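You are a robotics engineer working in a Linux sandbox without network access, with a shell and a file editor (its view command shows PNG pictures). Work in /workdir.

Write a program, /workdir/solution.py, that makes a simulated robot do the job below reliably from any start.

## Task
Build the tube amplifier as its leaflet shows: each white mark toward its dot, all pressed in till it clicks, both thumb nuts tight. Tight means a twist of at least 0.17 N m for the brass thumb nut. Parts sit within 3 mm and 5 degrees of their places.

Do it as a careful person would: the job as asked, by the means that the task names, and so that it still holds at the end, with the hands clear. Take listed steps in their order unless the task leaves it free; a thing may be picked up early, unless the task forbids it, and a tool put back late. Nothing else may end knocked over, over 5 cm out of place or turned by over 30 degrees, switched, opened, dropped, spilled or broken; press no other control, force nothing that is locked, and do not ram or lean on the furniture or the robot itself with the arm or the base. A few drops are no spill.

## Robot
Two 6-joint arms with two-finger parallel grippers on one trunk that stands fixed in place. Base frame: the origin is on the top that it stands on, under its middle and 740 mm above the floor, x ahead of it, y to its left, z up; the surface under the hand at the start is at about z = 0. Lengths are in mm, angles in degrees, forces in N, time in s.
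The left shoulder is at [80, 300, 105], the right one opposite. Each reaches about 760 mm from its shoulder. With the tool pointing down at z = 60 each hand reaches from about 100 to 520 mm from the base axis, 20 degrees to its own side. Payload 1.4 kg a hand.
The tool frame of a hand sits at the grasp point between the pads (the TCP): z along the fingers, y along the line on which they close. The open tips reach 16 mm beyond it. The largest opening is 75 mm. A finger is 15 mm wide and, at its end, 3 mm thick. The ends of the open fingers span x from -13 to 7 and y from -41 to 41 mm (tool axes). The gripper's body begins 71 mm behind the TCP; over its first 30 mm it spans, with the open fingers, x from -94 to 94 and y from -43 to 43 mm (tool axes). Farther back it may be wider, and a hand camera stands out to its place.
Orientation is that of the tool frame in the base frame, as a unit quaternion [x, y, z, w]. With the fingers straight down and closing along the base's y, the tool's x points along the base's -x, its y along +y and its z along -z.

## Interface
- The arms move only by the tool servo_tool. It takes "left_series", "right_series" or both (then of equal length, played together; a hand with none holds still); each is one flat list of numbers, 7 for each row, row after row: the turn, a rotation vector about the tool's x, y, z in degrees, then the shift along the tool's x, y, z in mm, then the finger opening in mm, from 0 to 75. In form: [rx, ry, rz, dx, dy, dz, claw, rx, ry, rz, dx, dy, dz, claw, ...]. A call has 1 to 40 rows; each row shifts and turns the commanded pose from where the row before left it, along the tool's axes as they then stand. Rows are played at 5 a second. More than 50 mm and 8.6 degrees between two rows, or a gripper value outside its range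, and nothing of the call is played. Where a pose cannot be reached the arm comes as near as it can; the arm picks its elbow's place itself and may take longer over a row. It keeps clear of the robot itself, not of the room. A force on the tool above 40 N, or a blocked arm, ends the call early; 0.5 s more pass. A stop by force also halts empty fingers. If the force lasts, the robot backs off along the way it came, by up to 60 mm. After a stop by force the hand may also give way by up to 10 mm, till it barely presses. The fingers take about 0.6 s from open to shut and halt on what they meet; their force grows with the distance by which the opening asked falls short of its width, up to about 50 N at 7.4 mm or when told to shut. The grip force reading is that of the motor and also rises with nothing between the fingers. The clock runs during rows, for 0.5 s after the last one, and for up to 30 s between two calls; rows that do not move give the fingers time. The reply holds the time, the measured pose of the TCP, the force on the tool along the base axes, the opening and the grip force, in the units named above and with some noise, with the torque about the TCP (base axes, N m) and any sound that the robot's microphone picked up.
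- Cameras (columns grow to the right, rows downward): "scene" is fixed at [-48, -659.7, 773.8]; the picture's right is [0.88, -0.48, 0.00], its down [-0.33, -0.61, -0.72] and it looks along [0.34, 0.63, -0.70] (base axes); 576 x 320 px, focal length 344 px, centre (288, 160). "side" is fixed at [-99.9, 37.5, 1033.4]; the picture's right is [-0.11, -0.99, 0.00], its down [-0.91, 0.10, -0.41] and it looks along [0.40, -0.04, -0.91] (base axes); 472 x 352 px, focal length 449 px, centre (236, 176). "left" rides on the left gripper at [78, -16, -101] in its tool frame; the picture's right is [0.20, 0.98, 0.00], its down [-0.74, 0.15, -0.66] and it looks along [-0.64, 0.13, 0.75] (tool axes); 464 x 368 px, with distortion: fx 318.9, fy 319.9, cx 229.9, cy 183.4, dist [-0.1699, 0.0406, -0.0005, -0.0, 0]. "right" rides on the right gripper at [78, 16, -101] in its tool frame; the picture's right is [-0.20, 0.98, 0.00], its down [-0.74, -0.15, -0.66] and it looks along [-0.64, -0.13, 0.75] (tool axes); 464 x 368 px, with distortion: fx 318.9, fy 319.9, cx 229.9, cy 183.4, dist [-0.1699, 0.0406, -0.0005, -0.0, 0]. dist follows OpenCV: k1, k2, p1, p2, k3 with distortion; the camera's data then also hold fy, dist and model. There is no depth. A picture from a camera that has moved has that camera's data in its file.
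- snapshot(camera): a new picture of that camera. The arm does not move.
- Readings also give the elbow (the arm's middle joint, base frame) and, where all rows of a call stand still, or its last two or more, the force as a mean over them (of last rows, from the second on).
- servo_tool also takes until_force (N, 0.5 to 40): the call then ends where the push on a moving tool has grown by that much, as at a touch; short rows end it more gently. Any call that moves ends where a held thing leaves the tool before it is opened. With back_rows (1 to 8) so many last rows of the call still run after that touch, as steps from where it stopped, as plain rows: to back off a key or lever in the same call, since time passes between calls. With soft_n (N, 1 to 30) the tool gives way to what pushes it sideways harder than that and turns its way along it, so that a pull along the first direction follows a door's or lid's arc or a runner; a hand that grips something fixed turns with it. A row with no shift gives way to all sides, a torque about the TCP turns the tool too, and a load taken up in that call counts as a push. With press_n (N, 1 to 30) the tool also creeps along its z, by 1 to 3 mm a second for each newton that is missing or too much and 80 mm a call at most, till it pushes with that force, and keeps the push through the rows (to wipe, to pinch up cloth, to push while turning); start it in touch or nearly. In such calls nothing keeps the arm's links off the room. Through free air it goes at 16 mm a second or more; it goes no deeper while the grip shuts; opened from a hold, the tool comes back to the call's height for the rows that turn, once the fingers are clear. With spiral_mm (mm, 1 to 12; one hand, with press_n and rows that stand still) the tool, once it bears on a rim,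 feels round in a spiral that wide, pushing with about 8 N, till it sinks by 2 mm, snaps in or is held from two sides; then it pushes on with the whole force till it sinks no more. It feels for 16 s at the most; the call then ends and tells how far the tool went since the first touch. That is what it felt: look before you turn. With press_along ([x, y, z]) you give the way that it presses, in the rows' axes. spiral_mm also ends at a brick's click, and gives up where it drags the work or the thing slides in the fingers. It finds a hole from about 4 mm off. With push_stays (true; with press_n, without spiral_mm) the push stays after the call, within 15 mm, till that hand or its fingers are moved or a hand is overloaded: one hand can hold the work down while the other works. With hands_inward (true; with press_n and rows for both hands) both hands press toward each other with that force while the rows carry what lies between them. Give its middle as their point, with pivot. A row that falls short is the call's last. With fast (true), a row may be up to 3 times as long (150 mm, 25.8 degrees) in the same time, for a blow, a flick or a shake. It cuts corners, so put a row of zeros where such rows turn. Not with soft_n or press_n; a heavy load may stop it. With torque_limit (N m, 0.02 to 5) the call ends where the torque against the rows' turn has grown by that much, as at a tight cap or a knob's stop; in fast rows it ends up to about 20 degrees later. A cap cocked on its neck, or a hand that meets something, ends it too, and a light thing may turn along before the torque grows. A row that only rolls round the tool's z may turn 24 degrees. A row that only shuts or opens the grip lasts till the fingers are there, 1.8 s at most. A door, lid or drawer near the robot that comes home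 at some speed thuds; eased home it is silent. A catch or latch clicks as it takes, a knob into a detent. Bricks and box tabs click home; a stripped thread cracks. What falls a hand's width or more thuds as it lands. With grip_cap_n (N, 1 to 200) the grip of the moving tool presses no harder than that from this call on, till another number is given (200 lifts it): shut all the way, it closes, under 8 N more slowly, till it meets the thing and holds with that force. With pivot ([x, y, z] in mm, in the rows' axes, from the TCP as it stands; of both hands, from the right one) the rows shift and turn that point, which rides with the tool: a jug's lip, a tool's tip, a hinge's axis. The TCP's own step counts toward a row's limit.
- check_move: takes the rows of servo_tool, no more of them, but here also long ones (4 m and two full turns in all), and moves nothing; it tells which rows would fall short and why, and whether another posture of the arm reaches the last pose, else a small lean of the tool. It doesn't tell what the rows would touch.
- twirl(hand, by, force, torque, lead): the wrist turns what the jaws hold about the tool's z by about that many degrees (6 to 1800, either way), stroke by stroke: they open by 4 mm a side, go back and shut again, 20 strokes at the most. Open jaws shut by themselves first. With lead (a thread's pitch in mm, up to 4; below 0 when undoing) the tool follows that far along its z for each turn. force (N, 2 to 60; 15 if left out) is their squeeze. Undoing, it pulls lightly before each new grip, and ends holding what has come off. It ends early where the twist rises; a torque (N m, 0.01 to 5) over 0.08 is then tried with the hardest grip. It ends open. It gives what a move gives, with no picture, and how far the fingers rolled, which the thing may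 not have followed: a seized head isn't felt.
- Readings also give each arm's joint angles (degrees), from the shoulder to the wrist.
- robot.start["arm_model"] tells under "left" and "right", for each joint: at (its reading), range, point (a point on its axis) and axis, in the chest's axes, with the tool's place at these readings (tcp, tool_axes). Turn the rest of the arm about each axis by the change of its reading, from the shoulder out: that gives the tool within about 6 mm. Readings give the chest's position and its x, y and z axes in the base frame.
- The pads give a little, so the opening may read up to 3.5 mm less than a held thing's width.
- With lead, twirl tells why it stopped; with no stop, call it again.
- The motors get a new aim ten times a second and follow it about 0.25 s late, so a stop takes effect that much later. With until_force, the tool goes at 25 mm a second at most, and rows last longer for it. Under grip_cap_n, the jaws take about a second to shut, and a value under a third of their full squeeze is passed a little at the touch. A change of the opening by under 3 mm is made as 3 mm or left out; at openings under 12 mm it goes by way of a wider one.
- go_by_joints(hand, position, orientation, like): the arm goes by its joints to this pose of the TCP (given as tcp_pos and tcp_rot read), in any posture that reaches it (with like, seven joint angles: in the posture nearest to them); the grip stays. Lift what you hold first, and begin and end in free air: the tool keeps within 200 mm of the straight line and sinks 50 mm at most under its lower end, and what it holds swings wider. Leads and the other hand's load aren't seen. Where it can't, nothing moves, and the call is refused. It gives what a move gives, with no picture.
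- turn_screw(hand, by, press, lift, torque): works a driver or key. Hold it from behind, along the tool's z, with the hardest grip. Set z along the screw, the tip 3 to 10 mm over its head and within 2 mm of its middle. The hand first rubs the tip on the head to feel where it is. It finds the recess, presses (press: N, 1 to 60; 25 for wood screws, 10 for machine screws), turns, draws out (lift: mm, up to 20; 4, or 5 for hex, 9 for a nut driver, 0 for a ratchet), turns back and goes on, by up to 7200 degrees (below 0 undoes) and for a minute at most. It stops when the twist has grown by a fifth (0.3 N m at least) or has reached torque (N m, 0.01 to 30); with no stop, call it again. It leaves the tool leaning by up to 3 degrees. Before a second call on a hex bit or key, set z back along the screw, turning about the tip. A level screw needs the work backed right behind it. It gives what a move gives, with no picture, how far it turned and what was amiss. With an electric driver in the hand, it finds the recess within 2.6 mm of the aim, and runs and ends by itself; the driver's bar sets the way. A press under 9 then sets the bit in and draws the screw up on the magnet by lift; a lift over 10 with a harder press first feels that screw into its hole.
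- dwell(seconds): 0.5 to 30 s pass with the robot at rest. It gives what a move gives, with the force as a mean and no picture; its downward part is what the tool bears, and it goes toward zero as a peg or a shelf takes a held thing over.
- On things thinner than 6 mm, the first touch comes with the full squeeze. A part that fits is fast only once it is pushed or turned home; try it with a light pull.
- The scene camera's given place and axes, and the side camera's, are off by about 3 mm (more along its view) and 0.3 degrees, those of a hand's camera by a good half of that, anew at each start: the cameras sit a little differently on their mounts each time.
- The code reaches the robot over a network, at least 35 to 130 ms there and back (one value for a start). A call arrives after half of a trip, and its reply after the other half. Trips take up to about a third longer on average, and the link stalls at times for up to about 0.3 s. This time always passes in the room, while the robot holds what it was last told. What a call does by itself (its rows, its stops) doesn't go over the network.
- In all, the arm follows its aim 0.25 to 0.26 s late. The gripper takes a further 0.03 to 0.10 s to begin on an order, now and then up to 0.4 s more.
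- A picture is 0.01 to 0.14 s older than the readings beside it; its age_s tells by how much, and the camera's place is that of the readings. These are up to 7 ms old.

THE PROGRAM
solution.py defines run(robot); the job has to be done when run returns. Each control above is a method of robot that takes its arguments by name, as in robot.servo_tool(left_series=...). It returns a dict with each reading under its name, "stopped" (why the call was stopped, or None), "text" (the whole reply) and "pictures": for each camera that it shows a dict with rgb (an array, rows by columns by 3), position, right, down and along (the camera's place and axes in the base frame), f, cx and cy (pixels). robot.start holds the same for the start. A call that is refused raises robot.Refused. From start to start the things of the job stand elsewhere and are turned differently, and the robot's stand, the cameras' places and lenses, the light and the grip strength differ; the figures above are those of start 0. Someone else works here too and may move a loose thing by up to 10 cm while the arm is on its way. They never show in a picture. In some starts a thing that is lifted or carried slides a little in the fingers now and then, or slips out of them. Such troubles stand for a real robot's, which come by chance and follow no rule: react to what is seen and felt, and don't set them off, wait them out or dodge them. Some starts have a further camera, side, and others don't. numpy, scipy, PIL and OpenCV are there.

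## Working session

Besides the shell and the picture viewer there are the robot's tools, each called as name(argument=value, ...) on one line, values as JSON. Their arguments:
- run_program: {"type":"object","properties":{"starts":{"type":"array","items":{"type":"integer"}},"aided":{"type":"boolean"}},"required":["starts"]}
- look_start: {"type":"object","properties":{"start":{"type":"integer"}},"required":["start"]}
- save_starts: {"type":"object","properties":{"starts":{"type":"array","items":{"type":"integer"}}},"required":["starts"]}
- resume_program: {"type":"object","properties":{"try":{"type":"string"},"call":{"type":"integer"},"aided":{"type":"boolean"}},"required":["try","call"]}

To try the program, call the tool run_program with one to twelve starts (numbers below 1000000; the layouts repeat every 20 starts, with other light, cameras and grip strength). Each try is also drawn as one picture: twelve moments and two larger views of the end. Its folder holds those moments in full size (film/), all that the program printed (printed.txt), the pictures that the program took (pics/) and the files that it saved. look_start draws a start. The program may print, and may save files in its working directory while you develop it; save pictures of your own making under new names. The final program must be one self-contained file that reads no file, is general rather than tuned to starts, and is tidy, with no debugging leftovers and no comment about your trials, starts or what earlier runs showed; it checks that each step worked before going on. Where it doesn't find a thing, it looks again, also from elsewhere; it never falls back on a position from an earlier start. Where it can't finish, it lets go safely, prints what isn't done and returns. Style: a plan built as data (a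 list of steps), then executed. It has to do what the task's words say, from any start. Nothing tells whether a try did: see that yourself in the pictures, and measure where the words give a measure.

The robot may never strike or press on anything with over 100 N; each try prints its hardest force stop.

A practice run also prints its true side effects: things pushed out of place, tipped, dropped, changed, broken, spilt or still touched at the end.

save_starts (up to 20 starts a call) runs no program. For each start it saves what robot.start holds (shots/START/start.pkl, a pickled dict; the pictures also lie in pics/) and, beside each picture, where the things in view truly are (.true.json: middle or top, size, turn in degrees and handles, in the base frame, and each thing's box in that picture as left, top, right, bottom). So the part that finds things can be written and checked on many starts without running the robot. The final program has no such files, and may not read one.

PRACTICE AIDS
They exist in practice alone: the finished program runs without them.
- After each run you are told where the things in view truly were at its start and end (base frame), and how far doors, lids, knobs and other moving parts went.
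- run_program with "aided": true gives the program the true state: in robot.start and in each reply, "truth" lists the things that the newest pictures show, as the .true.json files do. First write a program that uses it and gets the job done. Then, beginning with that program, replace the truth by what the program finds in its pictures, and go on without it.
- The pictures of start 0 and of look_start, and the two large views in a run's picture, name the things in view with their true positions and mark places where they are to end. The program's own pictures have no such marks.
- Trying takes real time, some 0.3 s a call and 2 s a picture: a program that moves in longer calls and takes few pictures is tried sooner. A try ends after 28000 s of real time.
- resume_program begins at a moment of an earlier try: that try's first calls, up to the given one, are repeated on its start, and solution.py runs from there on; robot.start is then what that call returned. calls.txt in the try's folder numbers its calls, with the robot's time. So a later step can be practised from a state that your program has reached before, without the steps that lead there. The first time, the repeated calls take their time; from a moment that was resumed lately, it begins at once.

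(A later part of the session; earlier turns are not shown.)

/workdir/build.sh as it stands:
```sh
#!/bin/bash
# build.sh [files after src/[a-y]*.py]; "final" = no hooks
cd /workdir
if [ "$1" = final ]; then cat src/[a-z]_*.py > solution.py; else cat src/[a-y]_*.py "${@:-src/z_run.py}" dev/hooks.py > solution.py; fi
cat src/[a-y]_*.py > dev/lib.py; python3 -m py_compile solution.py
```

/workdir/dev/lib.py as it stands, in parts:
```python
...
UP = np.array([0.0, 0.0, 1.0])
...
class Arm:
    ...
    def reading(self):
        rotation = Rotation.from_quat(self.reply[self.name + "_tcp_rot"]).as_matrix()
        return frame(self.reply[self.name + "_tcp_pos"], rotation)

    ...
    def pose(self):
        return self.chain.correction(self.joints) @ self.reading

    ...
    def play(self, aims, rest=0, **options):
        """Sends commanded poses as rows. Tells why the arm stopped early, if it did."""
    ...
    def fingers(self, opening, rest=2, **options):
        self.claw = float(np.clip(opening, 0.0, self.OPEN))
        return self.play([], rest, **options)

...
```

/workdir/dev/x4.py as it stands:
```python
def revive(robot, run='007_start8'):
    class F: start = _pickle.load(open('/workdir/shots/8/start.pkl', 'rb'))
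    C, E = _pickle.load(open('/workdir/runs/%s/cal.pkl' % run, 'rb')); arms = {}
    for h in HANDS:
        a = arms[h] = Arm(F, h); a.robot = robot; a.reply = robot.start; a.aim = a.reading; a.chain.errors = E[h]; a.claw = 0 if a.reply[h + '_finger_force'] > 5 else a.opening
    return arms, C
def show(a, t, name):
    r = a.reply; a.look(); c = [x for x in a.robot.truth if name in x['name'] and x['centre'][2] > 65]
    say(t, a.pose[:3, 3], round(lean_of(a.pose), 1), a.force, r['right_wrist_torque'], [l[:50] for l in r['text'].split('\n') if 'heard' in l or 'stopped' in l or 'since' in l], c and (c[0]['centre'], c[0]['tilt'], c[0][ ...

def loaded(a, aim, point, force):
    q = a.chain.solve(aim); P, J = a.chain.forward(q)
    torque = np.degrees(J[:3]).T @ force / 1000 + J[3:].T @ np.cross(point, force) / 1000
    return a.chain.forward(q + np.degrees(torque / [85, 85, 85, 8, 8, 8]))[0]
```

resume_program(try="007_start8", call=101, aided=true)

```text
start 8: the program ran to its end; ended at 149 s after 14 calls; force stops 0; side effects: none; picture: runs/015_start8/film.png
truly, at the start (base frame, mm): amplifier chassis middle [355.0, -30.0, 97.0], turned -90.0 degrees; guard bar middle [203.0, -30.0, 24.0], turned -90.0 degrees; output transformer middle [420.0, 348.0, 47.0], turned -73.0 degrees; can capacitor middle [420.0, 273.0, 49.0], turned -87.0 degrees; red-based power tube middle [420.0, 198.0, 58.0], turned -101.0 degrees; control knob middle [265.0, 348.0, 20.0], turned -115.0 degrees; output transformer middle [420.0, -333.0, 47.0], turned -68.0 degrees; can capacitor middle [420.0, -408.0, 49.0], turned -82.0 degrees; red-based power tube middle [420.0, -258.0, 58.0], turned -96.0 degrees; control knob middle [265.0, -408.0, 20.0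], turned -110.0 degrees; black-based rectifier tube middle [345.0, -258.0, 64.0], turned -63.0 degrees; small tube middle [345.0, 198.0, 37.0], turned -77.0 degrees; tube shield middle [265.0, 273.0, 36.0], turned -91.0 degrees; small tube middle [345.0, 273.0, 37.0], turned -105.0 degrees; tube shield middle [265.0, -333.0, 36.0], turned -119.0 degrees; small tube middle [345.0, -333.0, 37.0], turned -72.0 degrees
truly, at the end (base frame, mm): amplifier chassis middle [355.0, -30.0, 97.0], turned -90.0 degrees; guard bar middle [203.0, -30.0, 24.0], turned -90.0 degrees; output transformer middle [420.0, 348.0, 47.0], turned -73.0 degrees; can capacitor middle [420.0, 273.0, 49.0], turned -87.0 degrees; output transformer middle [426.0, -142.0, 102.0], turned -88.0 degrees; can capacitor middle [418.0, -71.0, 99.0], turned -90.0 degrees; red-based power tube middle [420.0, -258.0, 58.0], turned -96.0 degrees; control knob middle [265.0, -408.0, 20.0], turned -110.0 degrees; black-based rectifier tube middle [345.0, -258.0, 64.0], turned -63.0 degrees; tube shield middle [265.0, 273.0, 36.0], turned -91.0 degrees; small tube middle [345.0, 273.0, 37.0], turned -105.0 degrees; tube shield middle [265.0, -333.0, 36.0], turned -119.0 degrees; small tube middle [345.0, -333.0, 37.0], turned -72.0 degrees; tube shield middle [265.0, 198.0, 36.0], turned -86.0 degrees; brass thumb nut middle [265.0, -258.0, 17.0], turned 90.0 degrees; brass thumb nut middle [205.0, -258.0, 17.0], turned 90.0 degrees
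```

```bash
cd /workdir; cat runs/015*/out.txt
```

```text
[-1.2  0.6 -1.7] [ 0.  0. -1.]
6 [406.1 -76.  121.1] 24.0 [0.6 0.8 7.2] [-0.09, 0.08, 0.0] [] ([418.0, -71.0, 102.0], 2, [64.0, 141.0]) aim-read [-12.   -7.2 -18.3  -2.6   4.2   0.1]
12 [404.8 -75.1 120.2] 23.7 [-0.4 -0.6 12.1] [-0.06, 0.04, -0.02] [] ([418.0, -71.0, 102.0], 2, [64.0, 141.0]) aim-read [-24.  -15.2 -35.7  -5.1   8.4   0.3]
16 [403.9 -75.3 119.3] 23.5 [ 0.8  1.2 14.5] [-0.08, 0.03, 0.02] [] ([418.0, -71.0, 102.0], 2, [64.0, 141.0]) aim-read [-32.5 -20.1 -46.1  -6.6  11.2   0.4]
20 [403.2 -75.4 118.4] 23.1 [-1.2 -1.1 17.4] [-0.07, -0.05, 0.02] [] ([418.0, -71.0, 102.0], 2, [64.0, 141.0]) aim-read [-41.4 -25.2 -55.4  -8.2  13.8   0.6]
24 [401.5 -75.7 112.6] 22.2 [ 1.8  0.1 21.4] [-0.18, -0.05, -0.01] ['heard: snap'] ([418.0, -71.0, 99.0], 2, [60.0, 137.0]) aim-read [-49.6 -30.4 -59.   -9.4  15.9   0.7]
off [406.9 -76.3 119.3] 23.8 [4.9 3.1 2.3] [-0.18, 0.03, -0.15] [] ([418.0, -71.0, 99.0], 1, [60.0, 137.0]) aim-read [-0.2 -0.4  3.7  0.1 -0.5  0. ]
open [406.4 -76.3 119. ] 23.8 [-0.7  0.1 -0.2] [0.0, -0.02, -0.04] [] ([418.0, -71.0, 99.0], 1, [60.0, 137.0]) aim-read [ 0.3 -0.4  4.   0.3 -0.5  0.1]
real 34 calls 14
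```

```bash
cd /workdir; sed -i 's/\[85, 85, 85, 8, 8, 8\]/[85, 85, 85, 11, 11, 11]/' dev/x4.py; cat > dev/x6.py <<'EOF'
def run(robot):
    arms, C = revive(robot); a = arms['right']; base = a.reading; down = a.reading[:3, :3] @ a.pose[:3, :3].T @ -UP
    last = 0; name = 'capac' if a.opening > 30 else 'shield'
    for f in (6, 12, 18, 22, 26, 30, 34, 38):
        a.play([loaded(a, base, down * 50, down * g) for g in np.arange(last + 2, f + 1, 2)], 1); last = f; show(a, f, name)
        if a.reply['stopped'] or a.reading[2, 3] < base[2, 3] - 20: break
    a.play([loaded(a, base, down * 50, down * g) for g in np.arange(last, -1, -4)], 1); show(a, 'off', name)
    a.fingers(a.opening + 12, 3); show(a, 'open', name)
EOF
./build.sh dev/x0.py dev/x4.py dev/x6.py
```

```text
(no output)
```

resume_program(try="007_start8", call=101, aided=true)

```text
start 8: the program ran to its end; ended at 154 s after 20 calls; force stops 0; side effects: none; picture: runs/016_start8/film.png
truly, at the start (base frame, mm): amplifier chassis middle [355.0, -30.0, 97.0], turned -90.0 degrees; guard bar middle [203.0, -30.0, 24.0], turned -90.0 degrees; output transformer middle [420.0, 348.0, 47.0], turned -73.0 degrees; can capacitor middle [420.0, 273.0, 49.0], turned -87.0 degrees; red-based power tube middle [420.0, 198.0, 58.0], turned -101.0 degrees; control knob middle [265.0, 348.0, 20.0], turned -115.0 degrees; output transformer middle [420.0, -333.0, 47.0], turned -68.0 degrees; can capacitor middle [420.0, -408.0, 49.0], turned -82.0 degrees; red-based power tube middle [420.0, -258.0, 58.0], turned -96.0 degrees; control knob middle [265.0, -408.0, 20.0], turned -110.0 degrees; black-based rectifier tube middle [345.0, -258.0, 64.0], turned -63.0 degrees; small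 tube middle [345.0, 198.0, 37.0], turned -77.0 degrees; tube shield middle [265.0, 273.0, 36.0], turned -91.0 degrees; small tube middle [345.0, 273.0, 37.0], turned -105.0 degrees; tube shield middle [265.0, -333.0, 36.0], turned -119.0 degrees; small tube middle [345.0, -333.0, 37.0], turned -72.0 degrees
truly, at the end (base frame, mm): amplifier chassis middle [355.0, -30.0, 97.0], turned -90.0 degrees; guard bar middle [203.0, -30.0, 24.0], turned -90.0 degrees; output transformer middle [420.0, 348.0, 47.0], turned -73.0 degrees; can capacitor middle [420.0, 273.0, 49.0], turned -87.0 degrees; output transformer middle [426.0, -142.0, 102.0], turned -88.0 degrees; can capacitor middle [418.0, -70.0, 99.0], turned -89.0 degrees; red-based power tube middle [420.0, -258.0, 58.0], turned -96.0 degrees; control knob middle [265.0, -408.0, 20.0], turned -110.0 degrees; black-based rectifier tube middle [345.0, -258.0, 64.0], turned -63.0 degrees; tube shield middle [265.0, 273.0, 36.0], turned -91.0 degrees; small tube middle [345.0, 273.0, 37.0], turned -105.0 degrees; tube shield middle [265.0, -333.0, 36.0], turned -119.0 degrees; small tube middle [345.0, -333.0, 37.0], turned -72.0 degrees; tube shield middle [265.0, 198.0, 36.0], turned -86.0 degrees; brass thumb nut middle [265.0, -258.0, 17.0], turned 90.0 degrees; brass thumb nut middle [205.0, -258.0, 17.0], turned 90.0 degrees
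```

resume_program(try="007_start8", call=244, aided=true)

```text
start 8: the program ran to its end; ended at 314 s after 20 calls; force stops 0; side effects: none; picture: runs/017_start8/film.png
truly, at the start (base frame, mm): amplifier chassis middle [355.0, -30.0, 97.0], turned -90.0 degrees; guard bar middle [203.0, -30.0, 24.0], turned -90.0 degrees; output transformer middle [420.0, 348.0, 47.0], turned -73.0 degrees; can capacitor middle [420.0, 273.0, 49.0], turned -87.0 degrees; red-based power tube middle [420.0, 198.0, 58.0], turned -101.0 degrees; control knob middle [265.0, 348.0, 20.0], turned -115.0 degrees; output transformer middle [420.0, -333.0, 47.0], turned -68.0 degrees; can capacitor middle [420.0, -408.0, 49.0], turned -82.0 degrees; red-based power tube middle [420.0, -258.0, 58.0], turned -96.0 degrees; control knob middle [265.0, -408.0, 20.0], turned -110.0 degrees; black-based rectifier tube middle [345.0, -258.0, 64.0], turned -63.0 degrees; small tube middle [345.0, 198.0, 37.0], turned -77.0 degrees; tube shield middle [265.0, 273.0, 36.0], turned -91.0 degrees; small tube middle [345.0, 273.0, 37.0], turned -105.0 degrees; tube shield middle [265.0, -333.0, 36.0], turned -119.0 degrees; small tube middle [345.0, -333.0, 37.0], turned -72.0 degrees
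truly, at the end (base frame, mm): amplifier chassis middle [355.0, -30.0, 97.0], turned -90.0 degrees; guard bar middle [203.0, -30.0, 24.0], turned -90.0 degrees; output transformer middle [420.0, 348.0, 47.0], turned -73.0 degrees; can capacitor middle [420.0, 273.0, 49.0], turned -87.0 degrees; output transformer middle [426.0, -142.0, 102.0], turned -88.0 degrees; can capacitor middle [418.0, -70.0, 102.0], turned -90.0 degrees; red-based power tube middle [357.0, -95.0, 107.0], turned -90.0 degrees; control knob middle [265.0, -408.0, 20.0], turned -110.0 degrees; black-based rectifier tube middle [357.0, -30.0, 113.0], turned -90.0 degrees; tube shield middle [265.0, 273.0, 36.0], turned -91.0 degrees; small tube middle [345.0, 273.0, 37.0], turned -105.0 degrees; tube shield middle [295.0, -87.0, 93.0], turned -120.0 degrees; small tube middle [295.0, -86.0, 88.0], turned -74.0 degrees; tube shield middle [265.0, 198.0, 36.0], turned -86.0 degrees; brass thumb nut middle [265.0, -258.0, 17.0], turned 90.0 degrees; brass thumb nut middle [205.0, -258.0, 17.0], turned 90.0 degrees
```

```bash
cd /workdir; cat runs/016*/out.txt runs/017*/out.txt | sed 's/aim-read.*//'
```

```text
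6 [406.1 -75.7 121.2] 23.9 [-1.4 -0.9  4.3] [0.01, -0.03, 0.01] [] ([418.0, -71.0, 102.0], 2, [64.0, 141.0]) 
12 [405.1 -75.4 120.3] 24.1 [-0.5 -0.4 12.6] [-0.08, 0.09, 0.0] [] ([418.0, -71.0, 102.0], 2, [64.0, 141.0]) 
18 [404.9 -75.9 119.1] 23.7 [-0.4  0.9 16.3] [-0.1, 0.05, 0.0] [] ([418.0, -71.0, 102.0], 2, [64.0, 141.0]) 
22 [403.9 -75.6 114.7] 22.9 [-0.3  0.4 19.5] [-0.27, -0.01, 0.0] ['heard: snap'] ([418.0, -71.0, 99.0], 1, [60.0, 137.0]) 
26 [402.1 -76.1 112.2] 22.5 [ 0.3 -0.4 24. ] [-0.23, -0.04, -0.01] [] ([418.0, -71.0, 99.0], 1, [60.0, 137.0]) 
30 [401.9 -75.9 108.3] 22.2 [ 1.2 -0.2 24.8] [-0.28, -0.08, -0.04] [] ([418.0, -71.0, 99.0], 1, [60.0, 137.0]) 
34 [402.  -76.4 106.8] 22.1 [-0.2  1.  27.1] [-0.27, -0.12, -0.04] [] ([418.0, -70.0, 99.0], 1, [60.0, 137.0]) 
38 [401.4 -76.4 106.2] 22.1 [ 1.   1.7 30.8] [-0.34, -0.12, -0.02] [] ([418.0, -70.0, 99.0], 1, [60.0, 137.0]) 
off [406.7 -76.1 118.4] 24.2 [0.1 1.2 1.9] [-0.16, -0.03, -0.03] [] ([418.0, -70.0, 99.0], 1, [60.0, 137.0]) 
open [404.6 -77.3 115.1] 23.7 [-0.8 -0.3 -0.3] [-0.02, -0.02, -0.05] [] ([418.0, -70.0, 99.0], 1, [60.0, 137.0]) 
real 39 calls 20
6 [286.  -90.7 104.6] 9.0 [0.7 1.  5.8] [-0.07, -0.01, 0.01] [] ([296.0, -87.0, 93.0], 3, [66.0, 120.0]) 
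12 [286.  -91.1 104. ] 8.8 [-0.6  0.4 11.1] [-0.16, -0.07, 0.01] [] ([296.0, -87.0, 93.0], 3, [66.0, 120.0]) 
18 [285.4 -90.5 103.4] 9.0 [-1.5 -0.2 16.4] [-0.09, -0.12, -0.03] [] ([296.0, -87.0, 93.0], 3, [66.0, 120.0]) 
22 [285.5 -91.  102.9] 8.9 [-2.7 -1.2 18.7] [-0.09, -0.26, 0.03] [] ([296.0, -87.0, 93.0], 3, [66.0, 120.0]) 
26 [285.  -90.9 102.1] 8.6 [-2.8  0.  21.6] [-0.28, -0.2, -0.01] [] ([295.0, -87.0, 93.0], 2, [66.0, 120.0]) 
30 [283.3 -91.4  97.5] 8.0 [-2.   0.7 23.8] [-0.29, -0.17, 0.0] [] ([295.0, -87.0, 93.0], 0, [66.0, 119.0]) 
34 [283.2 -91.3  96.4] 8.1 [ 0.3  2.4 28.3] [-0.43, 0.05, 0.0] [] ([295.0, -86.0, 93.0], 0, [66.0, 119.0]) 
38 [283.1 -91.4  96. ] 8.1 [-1.8  1.8 31.6] [-0.32, -0.09, 0.0] [] ([295.0, -86.0, 93.0], 0, [66.0, 119.0]) 
off [285.6 -90.4 104.1] 8.8 [-0.2 -0.5  1.8] [0.06, 0.0, 0.02] [] ([295.0, -87.0, 93.0], 0, [66.0, 119.0]) 
open [285.3 -91.2 102.1] 8.7 [-0.2 -0.8  0.7] [-0.02, 0.04, 0.01] [] ([295.0, -87.0, 93.0], 0, [66.0, 119.0]) 
real 59 calls 20
```

```bash
cd /workdir; ls; cat build.sh; cat src/a_base.py src/b_arm.py
```

```text
__pycache__
build.sh
dev
mont.py
pics
runs
shots
solution.py
src
start0
up.py
v
#!/bin/bash
# build.sh [files after src/[a-y]*.py]; "final" = no hooks
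cd /workdir
if [ "$1" = final ]; then cat src/[a-z]_*.py > solution.py; else cat src/[a-y]_*.py "${@:-src/z_run.py}" dev/hooks.py > solution.py; fi
cat src/[a-y]_*.py > dev/lib.py; python3 -m py_compile solution.py
"""Builds the tube amplifier of the leaflet with two soft arms and their hand cameras.

The arms' readings are off by degrees, so each arm is first calibrated on the chassis, whose
shape is known. Every part is found by its outline, and steered into its place by a picture
that shows the part and the chassis together. Lengths are in mm, angles in degrees.
"""
import itertools
from dataclasses import dataclass, field

import cv2
import numpy as np
from scipy.spatial.transform import Rotation

UP = np.array([0.0, 0.0, 1.0])
HANDS = ("left", "right")


class Trouble(Exception):
    """A step did not go as it should."""


# ---------------------------------------------------------------- geometry

def turn(vector):
    """The rotation matrix of a rotation vector."""
    return cv2.Rodrigues(np.radians(np.asarray(vector, float)))[0]


def angles(rotation):
    """The rotation vector of a rotation matrix."""
    skew = (rotation - rotation.T)[[2, 0, 1], [1, 2, 0]] / 2
    sine, cosine = np.linalg.norm(skew), (np.trace(rotation) - 1) / 2
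    if cosine < -0.9:
        return Rotation.from_matrix(rotation).as_rotvec(degrees=True)
    return np.degrees(skew * (np.arctan2(sine, cosine) / sine if sine > 1e-9 else 1.0))


def frame(place=(0, 0, 0), rotation=np.eye(3)):
    pose = np.eye(4)
    pose[:3, :3], pose[:3, 3] = rotation, place
    return pose


def upright(place, yaw=0.0):
    return frame(place, turn(UP * yaw))


def tool_pose(place, yaw, lean):
    """Fingers down, closing level, and leaning away from the camera's side by lean."""
    return frame(place, turn(UP * yaw) @ turn([0, -lean, 0]) @ np.diag([-1.0, 1.0, -1.0]))


def inverse(pose):
    return frame(-pose[:3, 3] @ pose[:3, :3], pose[:3, :3].T)


def carry(pose, points):
    return np.asarray(points, float) @ pose[:3, :3].T + pose[:3, 3]


def shifted(pose, shift):
    return frame(pose[:3, 3] + shift, pose[:3, :3])


def nudged(pose, step):
    """The pose shifted by step[:3] and turned about its own origin by step[3:]."""
    return frame(pose[:3, 3] + step[:3], turn(step[3:]) @ pose[:3, :3])


def gap(start, end):
    """The step that nudges start into end."""
    return np.r_[end[:3, 3] - start[:3, 3], angles(end[:3, :3] @ start[:3, :3].T)]


def between(start, end, shift, swing):
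    """Poses from start (left out) to end, at most shift and swing apart."""
    step = gap(start, end)
    count = int(max(np.linalg.norm(step[:3]) / shift, np.linalg.norm(step[3:]) / swing)) + 1
    return [nudged(start, step * (i + 1) / count) for i in range(count)]


def wrap(angle):
    return (angle + 180.0) % 360.0 - 180.0


def bearing(vector):
    return float(np.degrees(np.arctan2(vector[1], vector[0])))


def yaw_of(pose):
    """The heading of an upright thing or of a hand whose fingers close level."""
    return wrap(bearing(pose[:3, 1]) - 90.0)


def lean_of(pose):
    return float(np.degrees(np.arctan2(-pose[2, 0], -pose[2, 2])))


def tilt_of(pose):
    return float(np.degrees(np.arccos(np.clip(pose[2, 2], -1, 1))))


def minimise(misses, values, rounds=4, outlier=3.0):
    """Gauss-Newton on misses that are scaled to their deviations; large ones count less."""
    values = np.array(values, float)
    for done in range(rounds):
        miss = misses(values)
        slopes = np.array([misses(values + step) - miss for step in np.eye(len(values)) * 0.01]).T
        slopes *= 100.0
        weights = outlier / np.maximum(np.abs(miss), outlier) if done else np.ones(len(miss))
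        values -= np.linalg.lstsq(slopes * np.sqrt(weights)[:, None], miss * np.sqrt(weights))[0]
    return values


# ---------------------------------------------------------------- the arms

class Chain:
    """The kinematics of one arm, with a model of how its readings err."""

    # Joint offsets, sag of the three pitch joints, shift of the base, camera shift and turn.
    SPREAD = np.array([1.5] * 6 + [1.0] * 3 + [1.5] * 3 + [1.5] * 3 + [0.2] * 3)

    def __init__(self, model, chest):
        self.used = [i for i, axis in enumerate(model["axis"]) if any(axis)]
        self.home = np.array(model["at"])[self.used]
        self.limits = np.array(model["range"])[self.used]
        self.points = carry(chest, np.array(model["point"])[self.used])
        axes = np.array(model["axis"])[self.used] @ chest[:3, :3].T
        self.axes = axes / np.linalg.norm(axes, axis=1, keepdims=True)
        tool_axes = Rotation.from_matrix(np.array(model["tool_axes"]).T).as_matrix()
        self.tool = chest @ frame(model["tcp"], tool_axes)
        self.home_levers = self.forward(self.home)[1][2, 1:4]
        self.errors = np.zeros(len(self.SPREAD))
        self.guess = self.home

    def forward(self, joints):
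        """The tool's pose and its Jacobian."""
        rotation, shift, points, axes = np.eye(3), np.zeros(3), [], []
        for point, axis, angle in zip(self.points, self.axes, joints - self.home):
            points.append(rotation @ point + shift)
            axes.append(rotation @ axis)
            rotation = rotation @ turn(axis * angle)
            shift = points[-1] - rotation @ point
        pose = frame(shift, rotation) @ self.tool
        axes = np.array(axes)
        return pose, np.vstack([np.radians(np.cross(axes, pose[:3, 3] - points)).T, axes.T])

    def solve(self, pose):
        """Joint angles for a pose, whatever their limits, or None."""
        for start in (self.guess, self.home):
            joints = start.copy()
            for _ in range(25):
                reached, jacobian = self.forward(joints)
                miss = gap(reached, pose)
                if np.abs(miss).max() < 0.02:
                    if self.margin(joints) > 0:
                        self.guess = joints
                    return joints
                step = np.linalg.solve(jacobian.T @ jacobian + 1e-3 * np.eye(6), jacobian.T @ miss)
                joints = joints + step * min(1.0, 20.0 / np.abs(step).max())
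        return None

    def margin(self, joints):
        if joints is None:
            return -90.0
        return min((joints - self.limits[:, 0]).min(), (self.limits[:, 1] - joints).min())

    def offsets(self, jacobian, errors):
        offsets = errors[:6].copy()
        offsets[1:4] += errors[6:9] * (self.home_levers - jacobian[2, 1:4]) / np.radians(300.0)
        return offsets

    def correction(self, joints, errors=None):
        """The transform that takes a read pose to the true one."""
        errors = self.errors if errors is None else errors
        read, jacobian = self.forward(joints)
        true = self.forward(joints + self.offsets(jacobian, errors))[0]
        return shifted(true, errors[9:12]) @ inverse(read)

    def mount(self, nominal, errors=None):
        """The camera's pose in the tool's frame."""
        return nudged(nominal, (self.errors if errors is None else errors)[12:])

    def joints_for(self, pose):
        """What the joints read when the tool truly is at this pose, or None."""
        joints = self.solve(shifted(pose, -self.errors[9:12]))
        if joints is None:
            return None
        return joints - self.offsets(self.forward(joints)[1], self.errors)

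    def reaches(self, pose, margin=2.5):
        return self.margin(self.joints_for(pose)) >= margin


class Arm:
    """Moves one hand through true poses."""

    OPEN = 75.0

    def __init__(self, robot, name):
        self.robot, self.name, self.reply = robot, name, robot.start
        chest = frame(self.reply["chest position"], np.array(self.reply["chest axes"]).T)
        self.chain = Chain(robot.start["arm_model"][name], chest)
        self.base = self.chain.points[0]
        self.side = np.sign(self.base[1])
        self.aim = self.reading
        self.claw = self.opening
        self.lens = inverse(self.reading) @ picture_pose(robot.start["pictures"][name])

    @property
    def reading(self):
        rotation = Rotation.from_quat(self.reply[self.name + "_tcp_rot"]).as_matrix()
        return frame(self.reply[self.name + "_tcp_pos"], rotation)

    @property
    def joints(self):
        return np.array(self.reply[self.name + "_joint angles"])[self.chain.used]

    @property
    def pose(self):
        return self.chain.correction(self.joints) @ self.reading

    @property
    def opening(self):
        return self.reply[self.name + "_opening"]

    @property
    def force(self):
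        return np.array(self.reply[self.name + "_contact_force"])

    def as_read(self, pose):
        joints = self.chain.joints_for(pose)
        if joints is None:
            raise Trouble("a pose is out of the %s arm's reach" % self.name)
        return inverse(self.chain.correction(joints)) @ pose

    def play(self, aims, rest=0, **options):
        """Sends commanded poses as rows. Tells why the arm stopped early, if it did."""
        aims = list(aims) + [aims[-1] if len(aims) else self.aim] * rest
        for first in range(0, len(aims), 40):
            rows = []
            for aim in aims[first:first + 40]:
                step = inverse(self.aim) @ aim
                rows += [*angles(step[:3, :3]), *step[:3, 3], self.claw]
                self.aim = aim
            series = {self.name + "_series": [round(float(value), 4) for value in rows]}
            self.reply = self.robot.servo_tool(**series, **options)
            if self.reply["stopped"] or "press_n" in options or "soft_n" in options:
                self.aim = self.reading
            if self.reply["stopped"]:
                return self.reply["stopped"]
        return None

    def move(self, *poses, step=20.0, swing=6.0, rest=0, **options):
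        """Goes through true poses in straight lines."""
        aims = [self.aim]
        for pose in poses:
            aims += between(aims[-1], self.as_read(pose), step, swing)
        return self.play(aims[1:], rest, **options)

    def nudge(self, change, step=20.0, rest=0, **options):
        """Shifts and turns the commanded pose."""
        change = np.r_[change, np.zeros(6 - len(change))]
        return self.play(between(self.aim, nudged(self.aim, change), step, 6.0), rest, **options)

    def settle(self, pose, within=0.8, tries=5):
        """Works against the joints' friction till the hand is at the pose."""
        for _ in range(tries):
            miss = gap(self.pose, pose)
            if np.linalg.norm(miss[:3]) < within and np.linalg.norm(miss[3:]) < 0.8:
                break
            if self.nudge(miss * [0.8, 0.8, 0.6, 0.6, 0.6, 0.6]):
                break
        return float(np.linalg.norm(gap(self.pose, pose)[:3]))

    def fingers(self, opening, rest=2, **options):
        self.claw = float(np.clip(opening, 0.0, self.OPEN))
        return self.play([], rest, **options)

    def look(self):
        """A picture of the hand's camera, placed by the calibrated readings."""
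        picture = self.robot.snapshot(camera=self.name)["pictures"][self.name]
        view = View(picture)
        view.hand, view.joints, view.opening = self.name, self.joints, self.opening
        view.reading = picture_pose(picture) @ inverse(self.lens)
        view.mount = self.chain.mount(self.lens)
        view.pose = self.chain.correction(self.joints) @ view.reading @ view.mount
        return view
```

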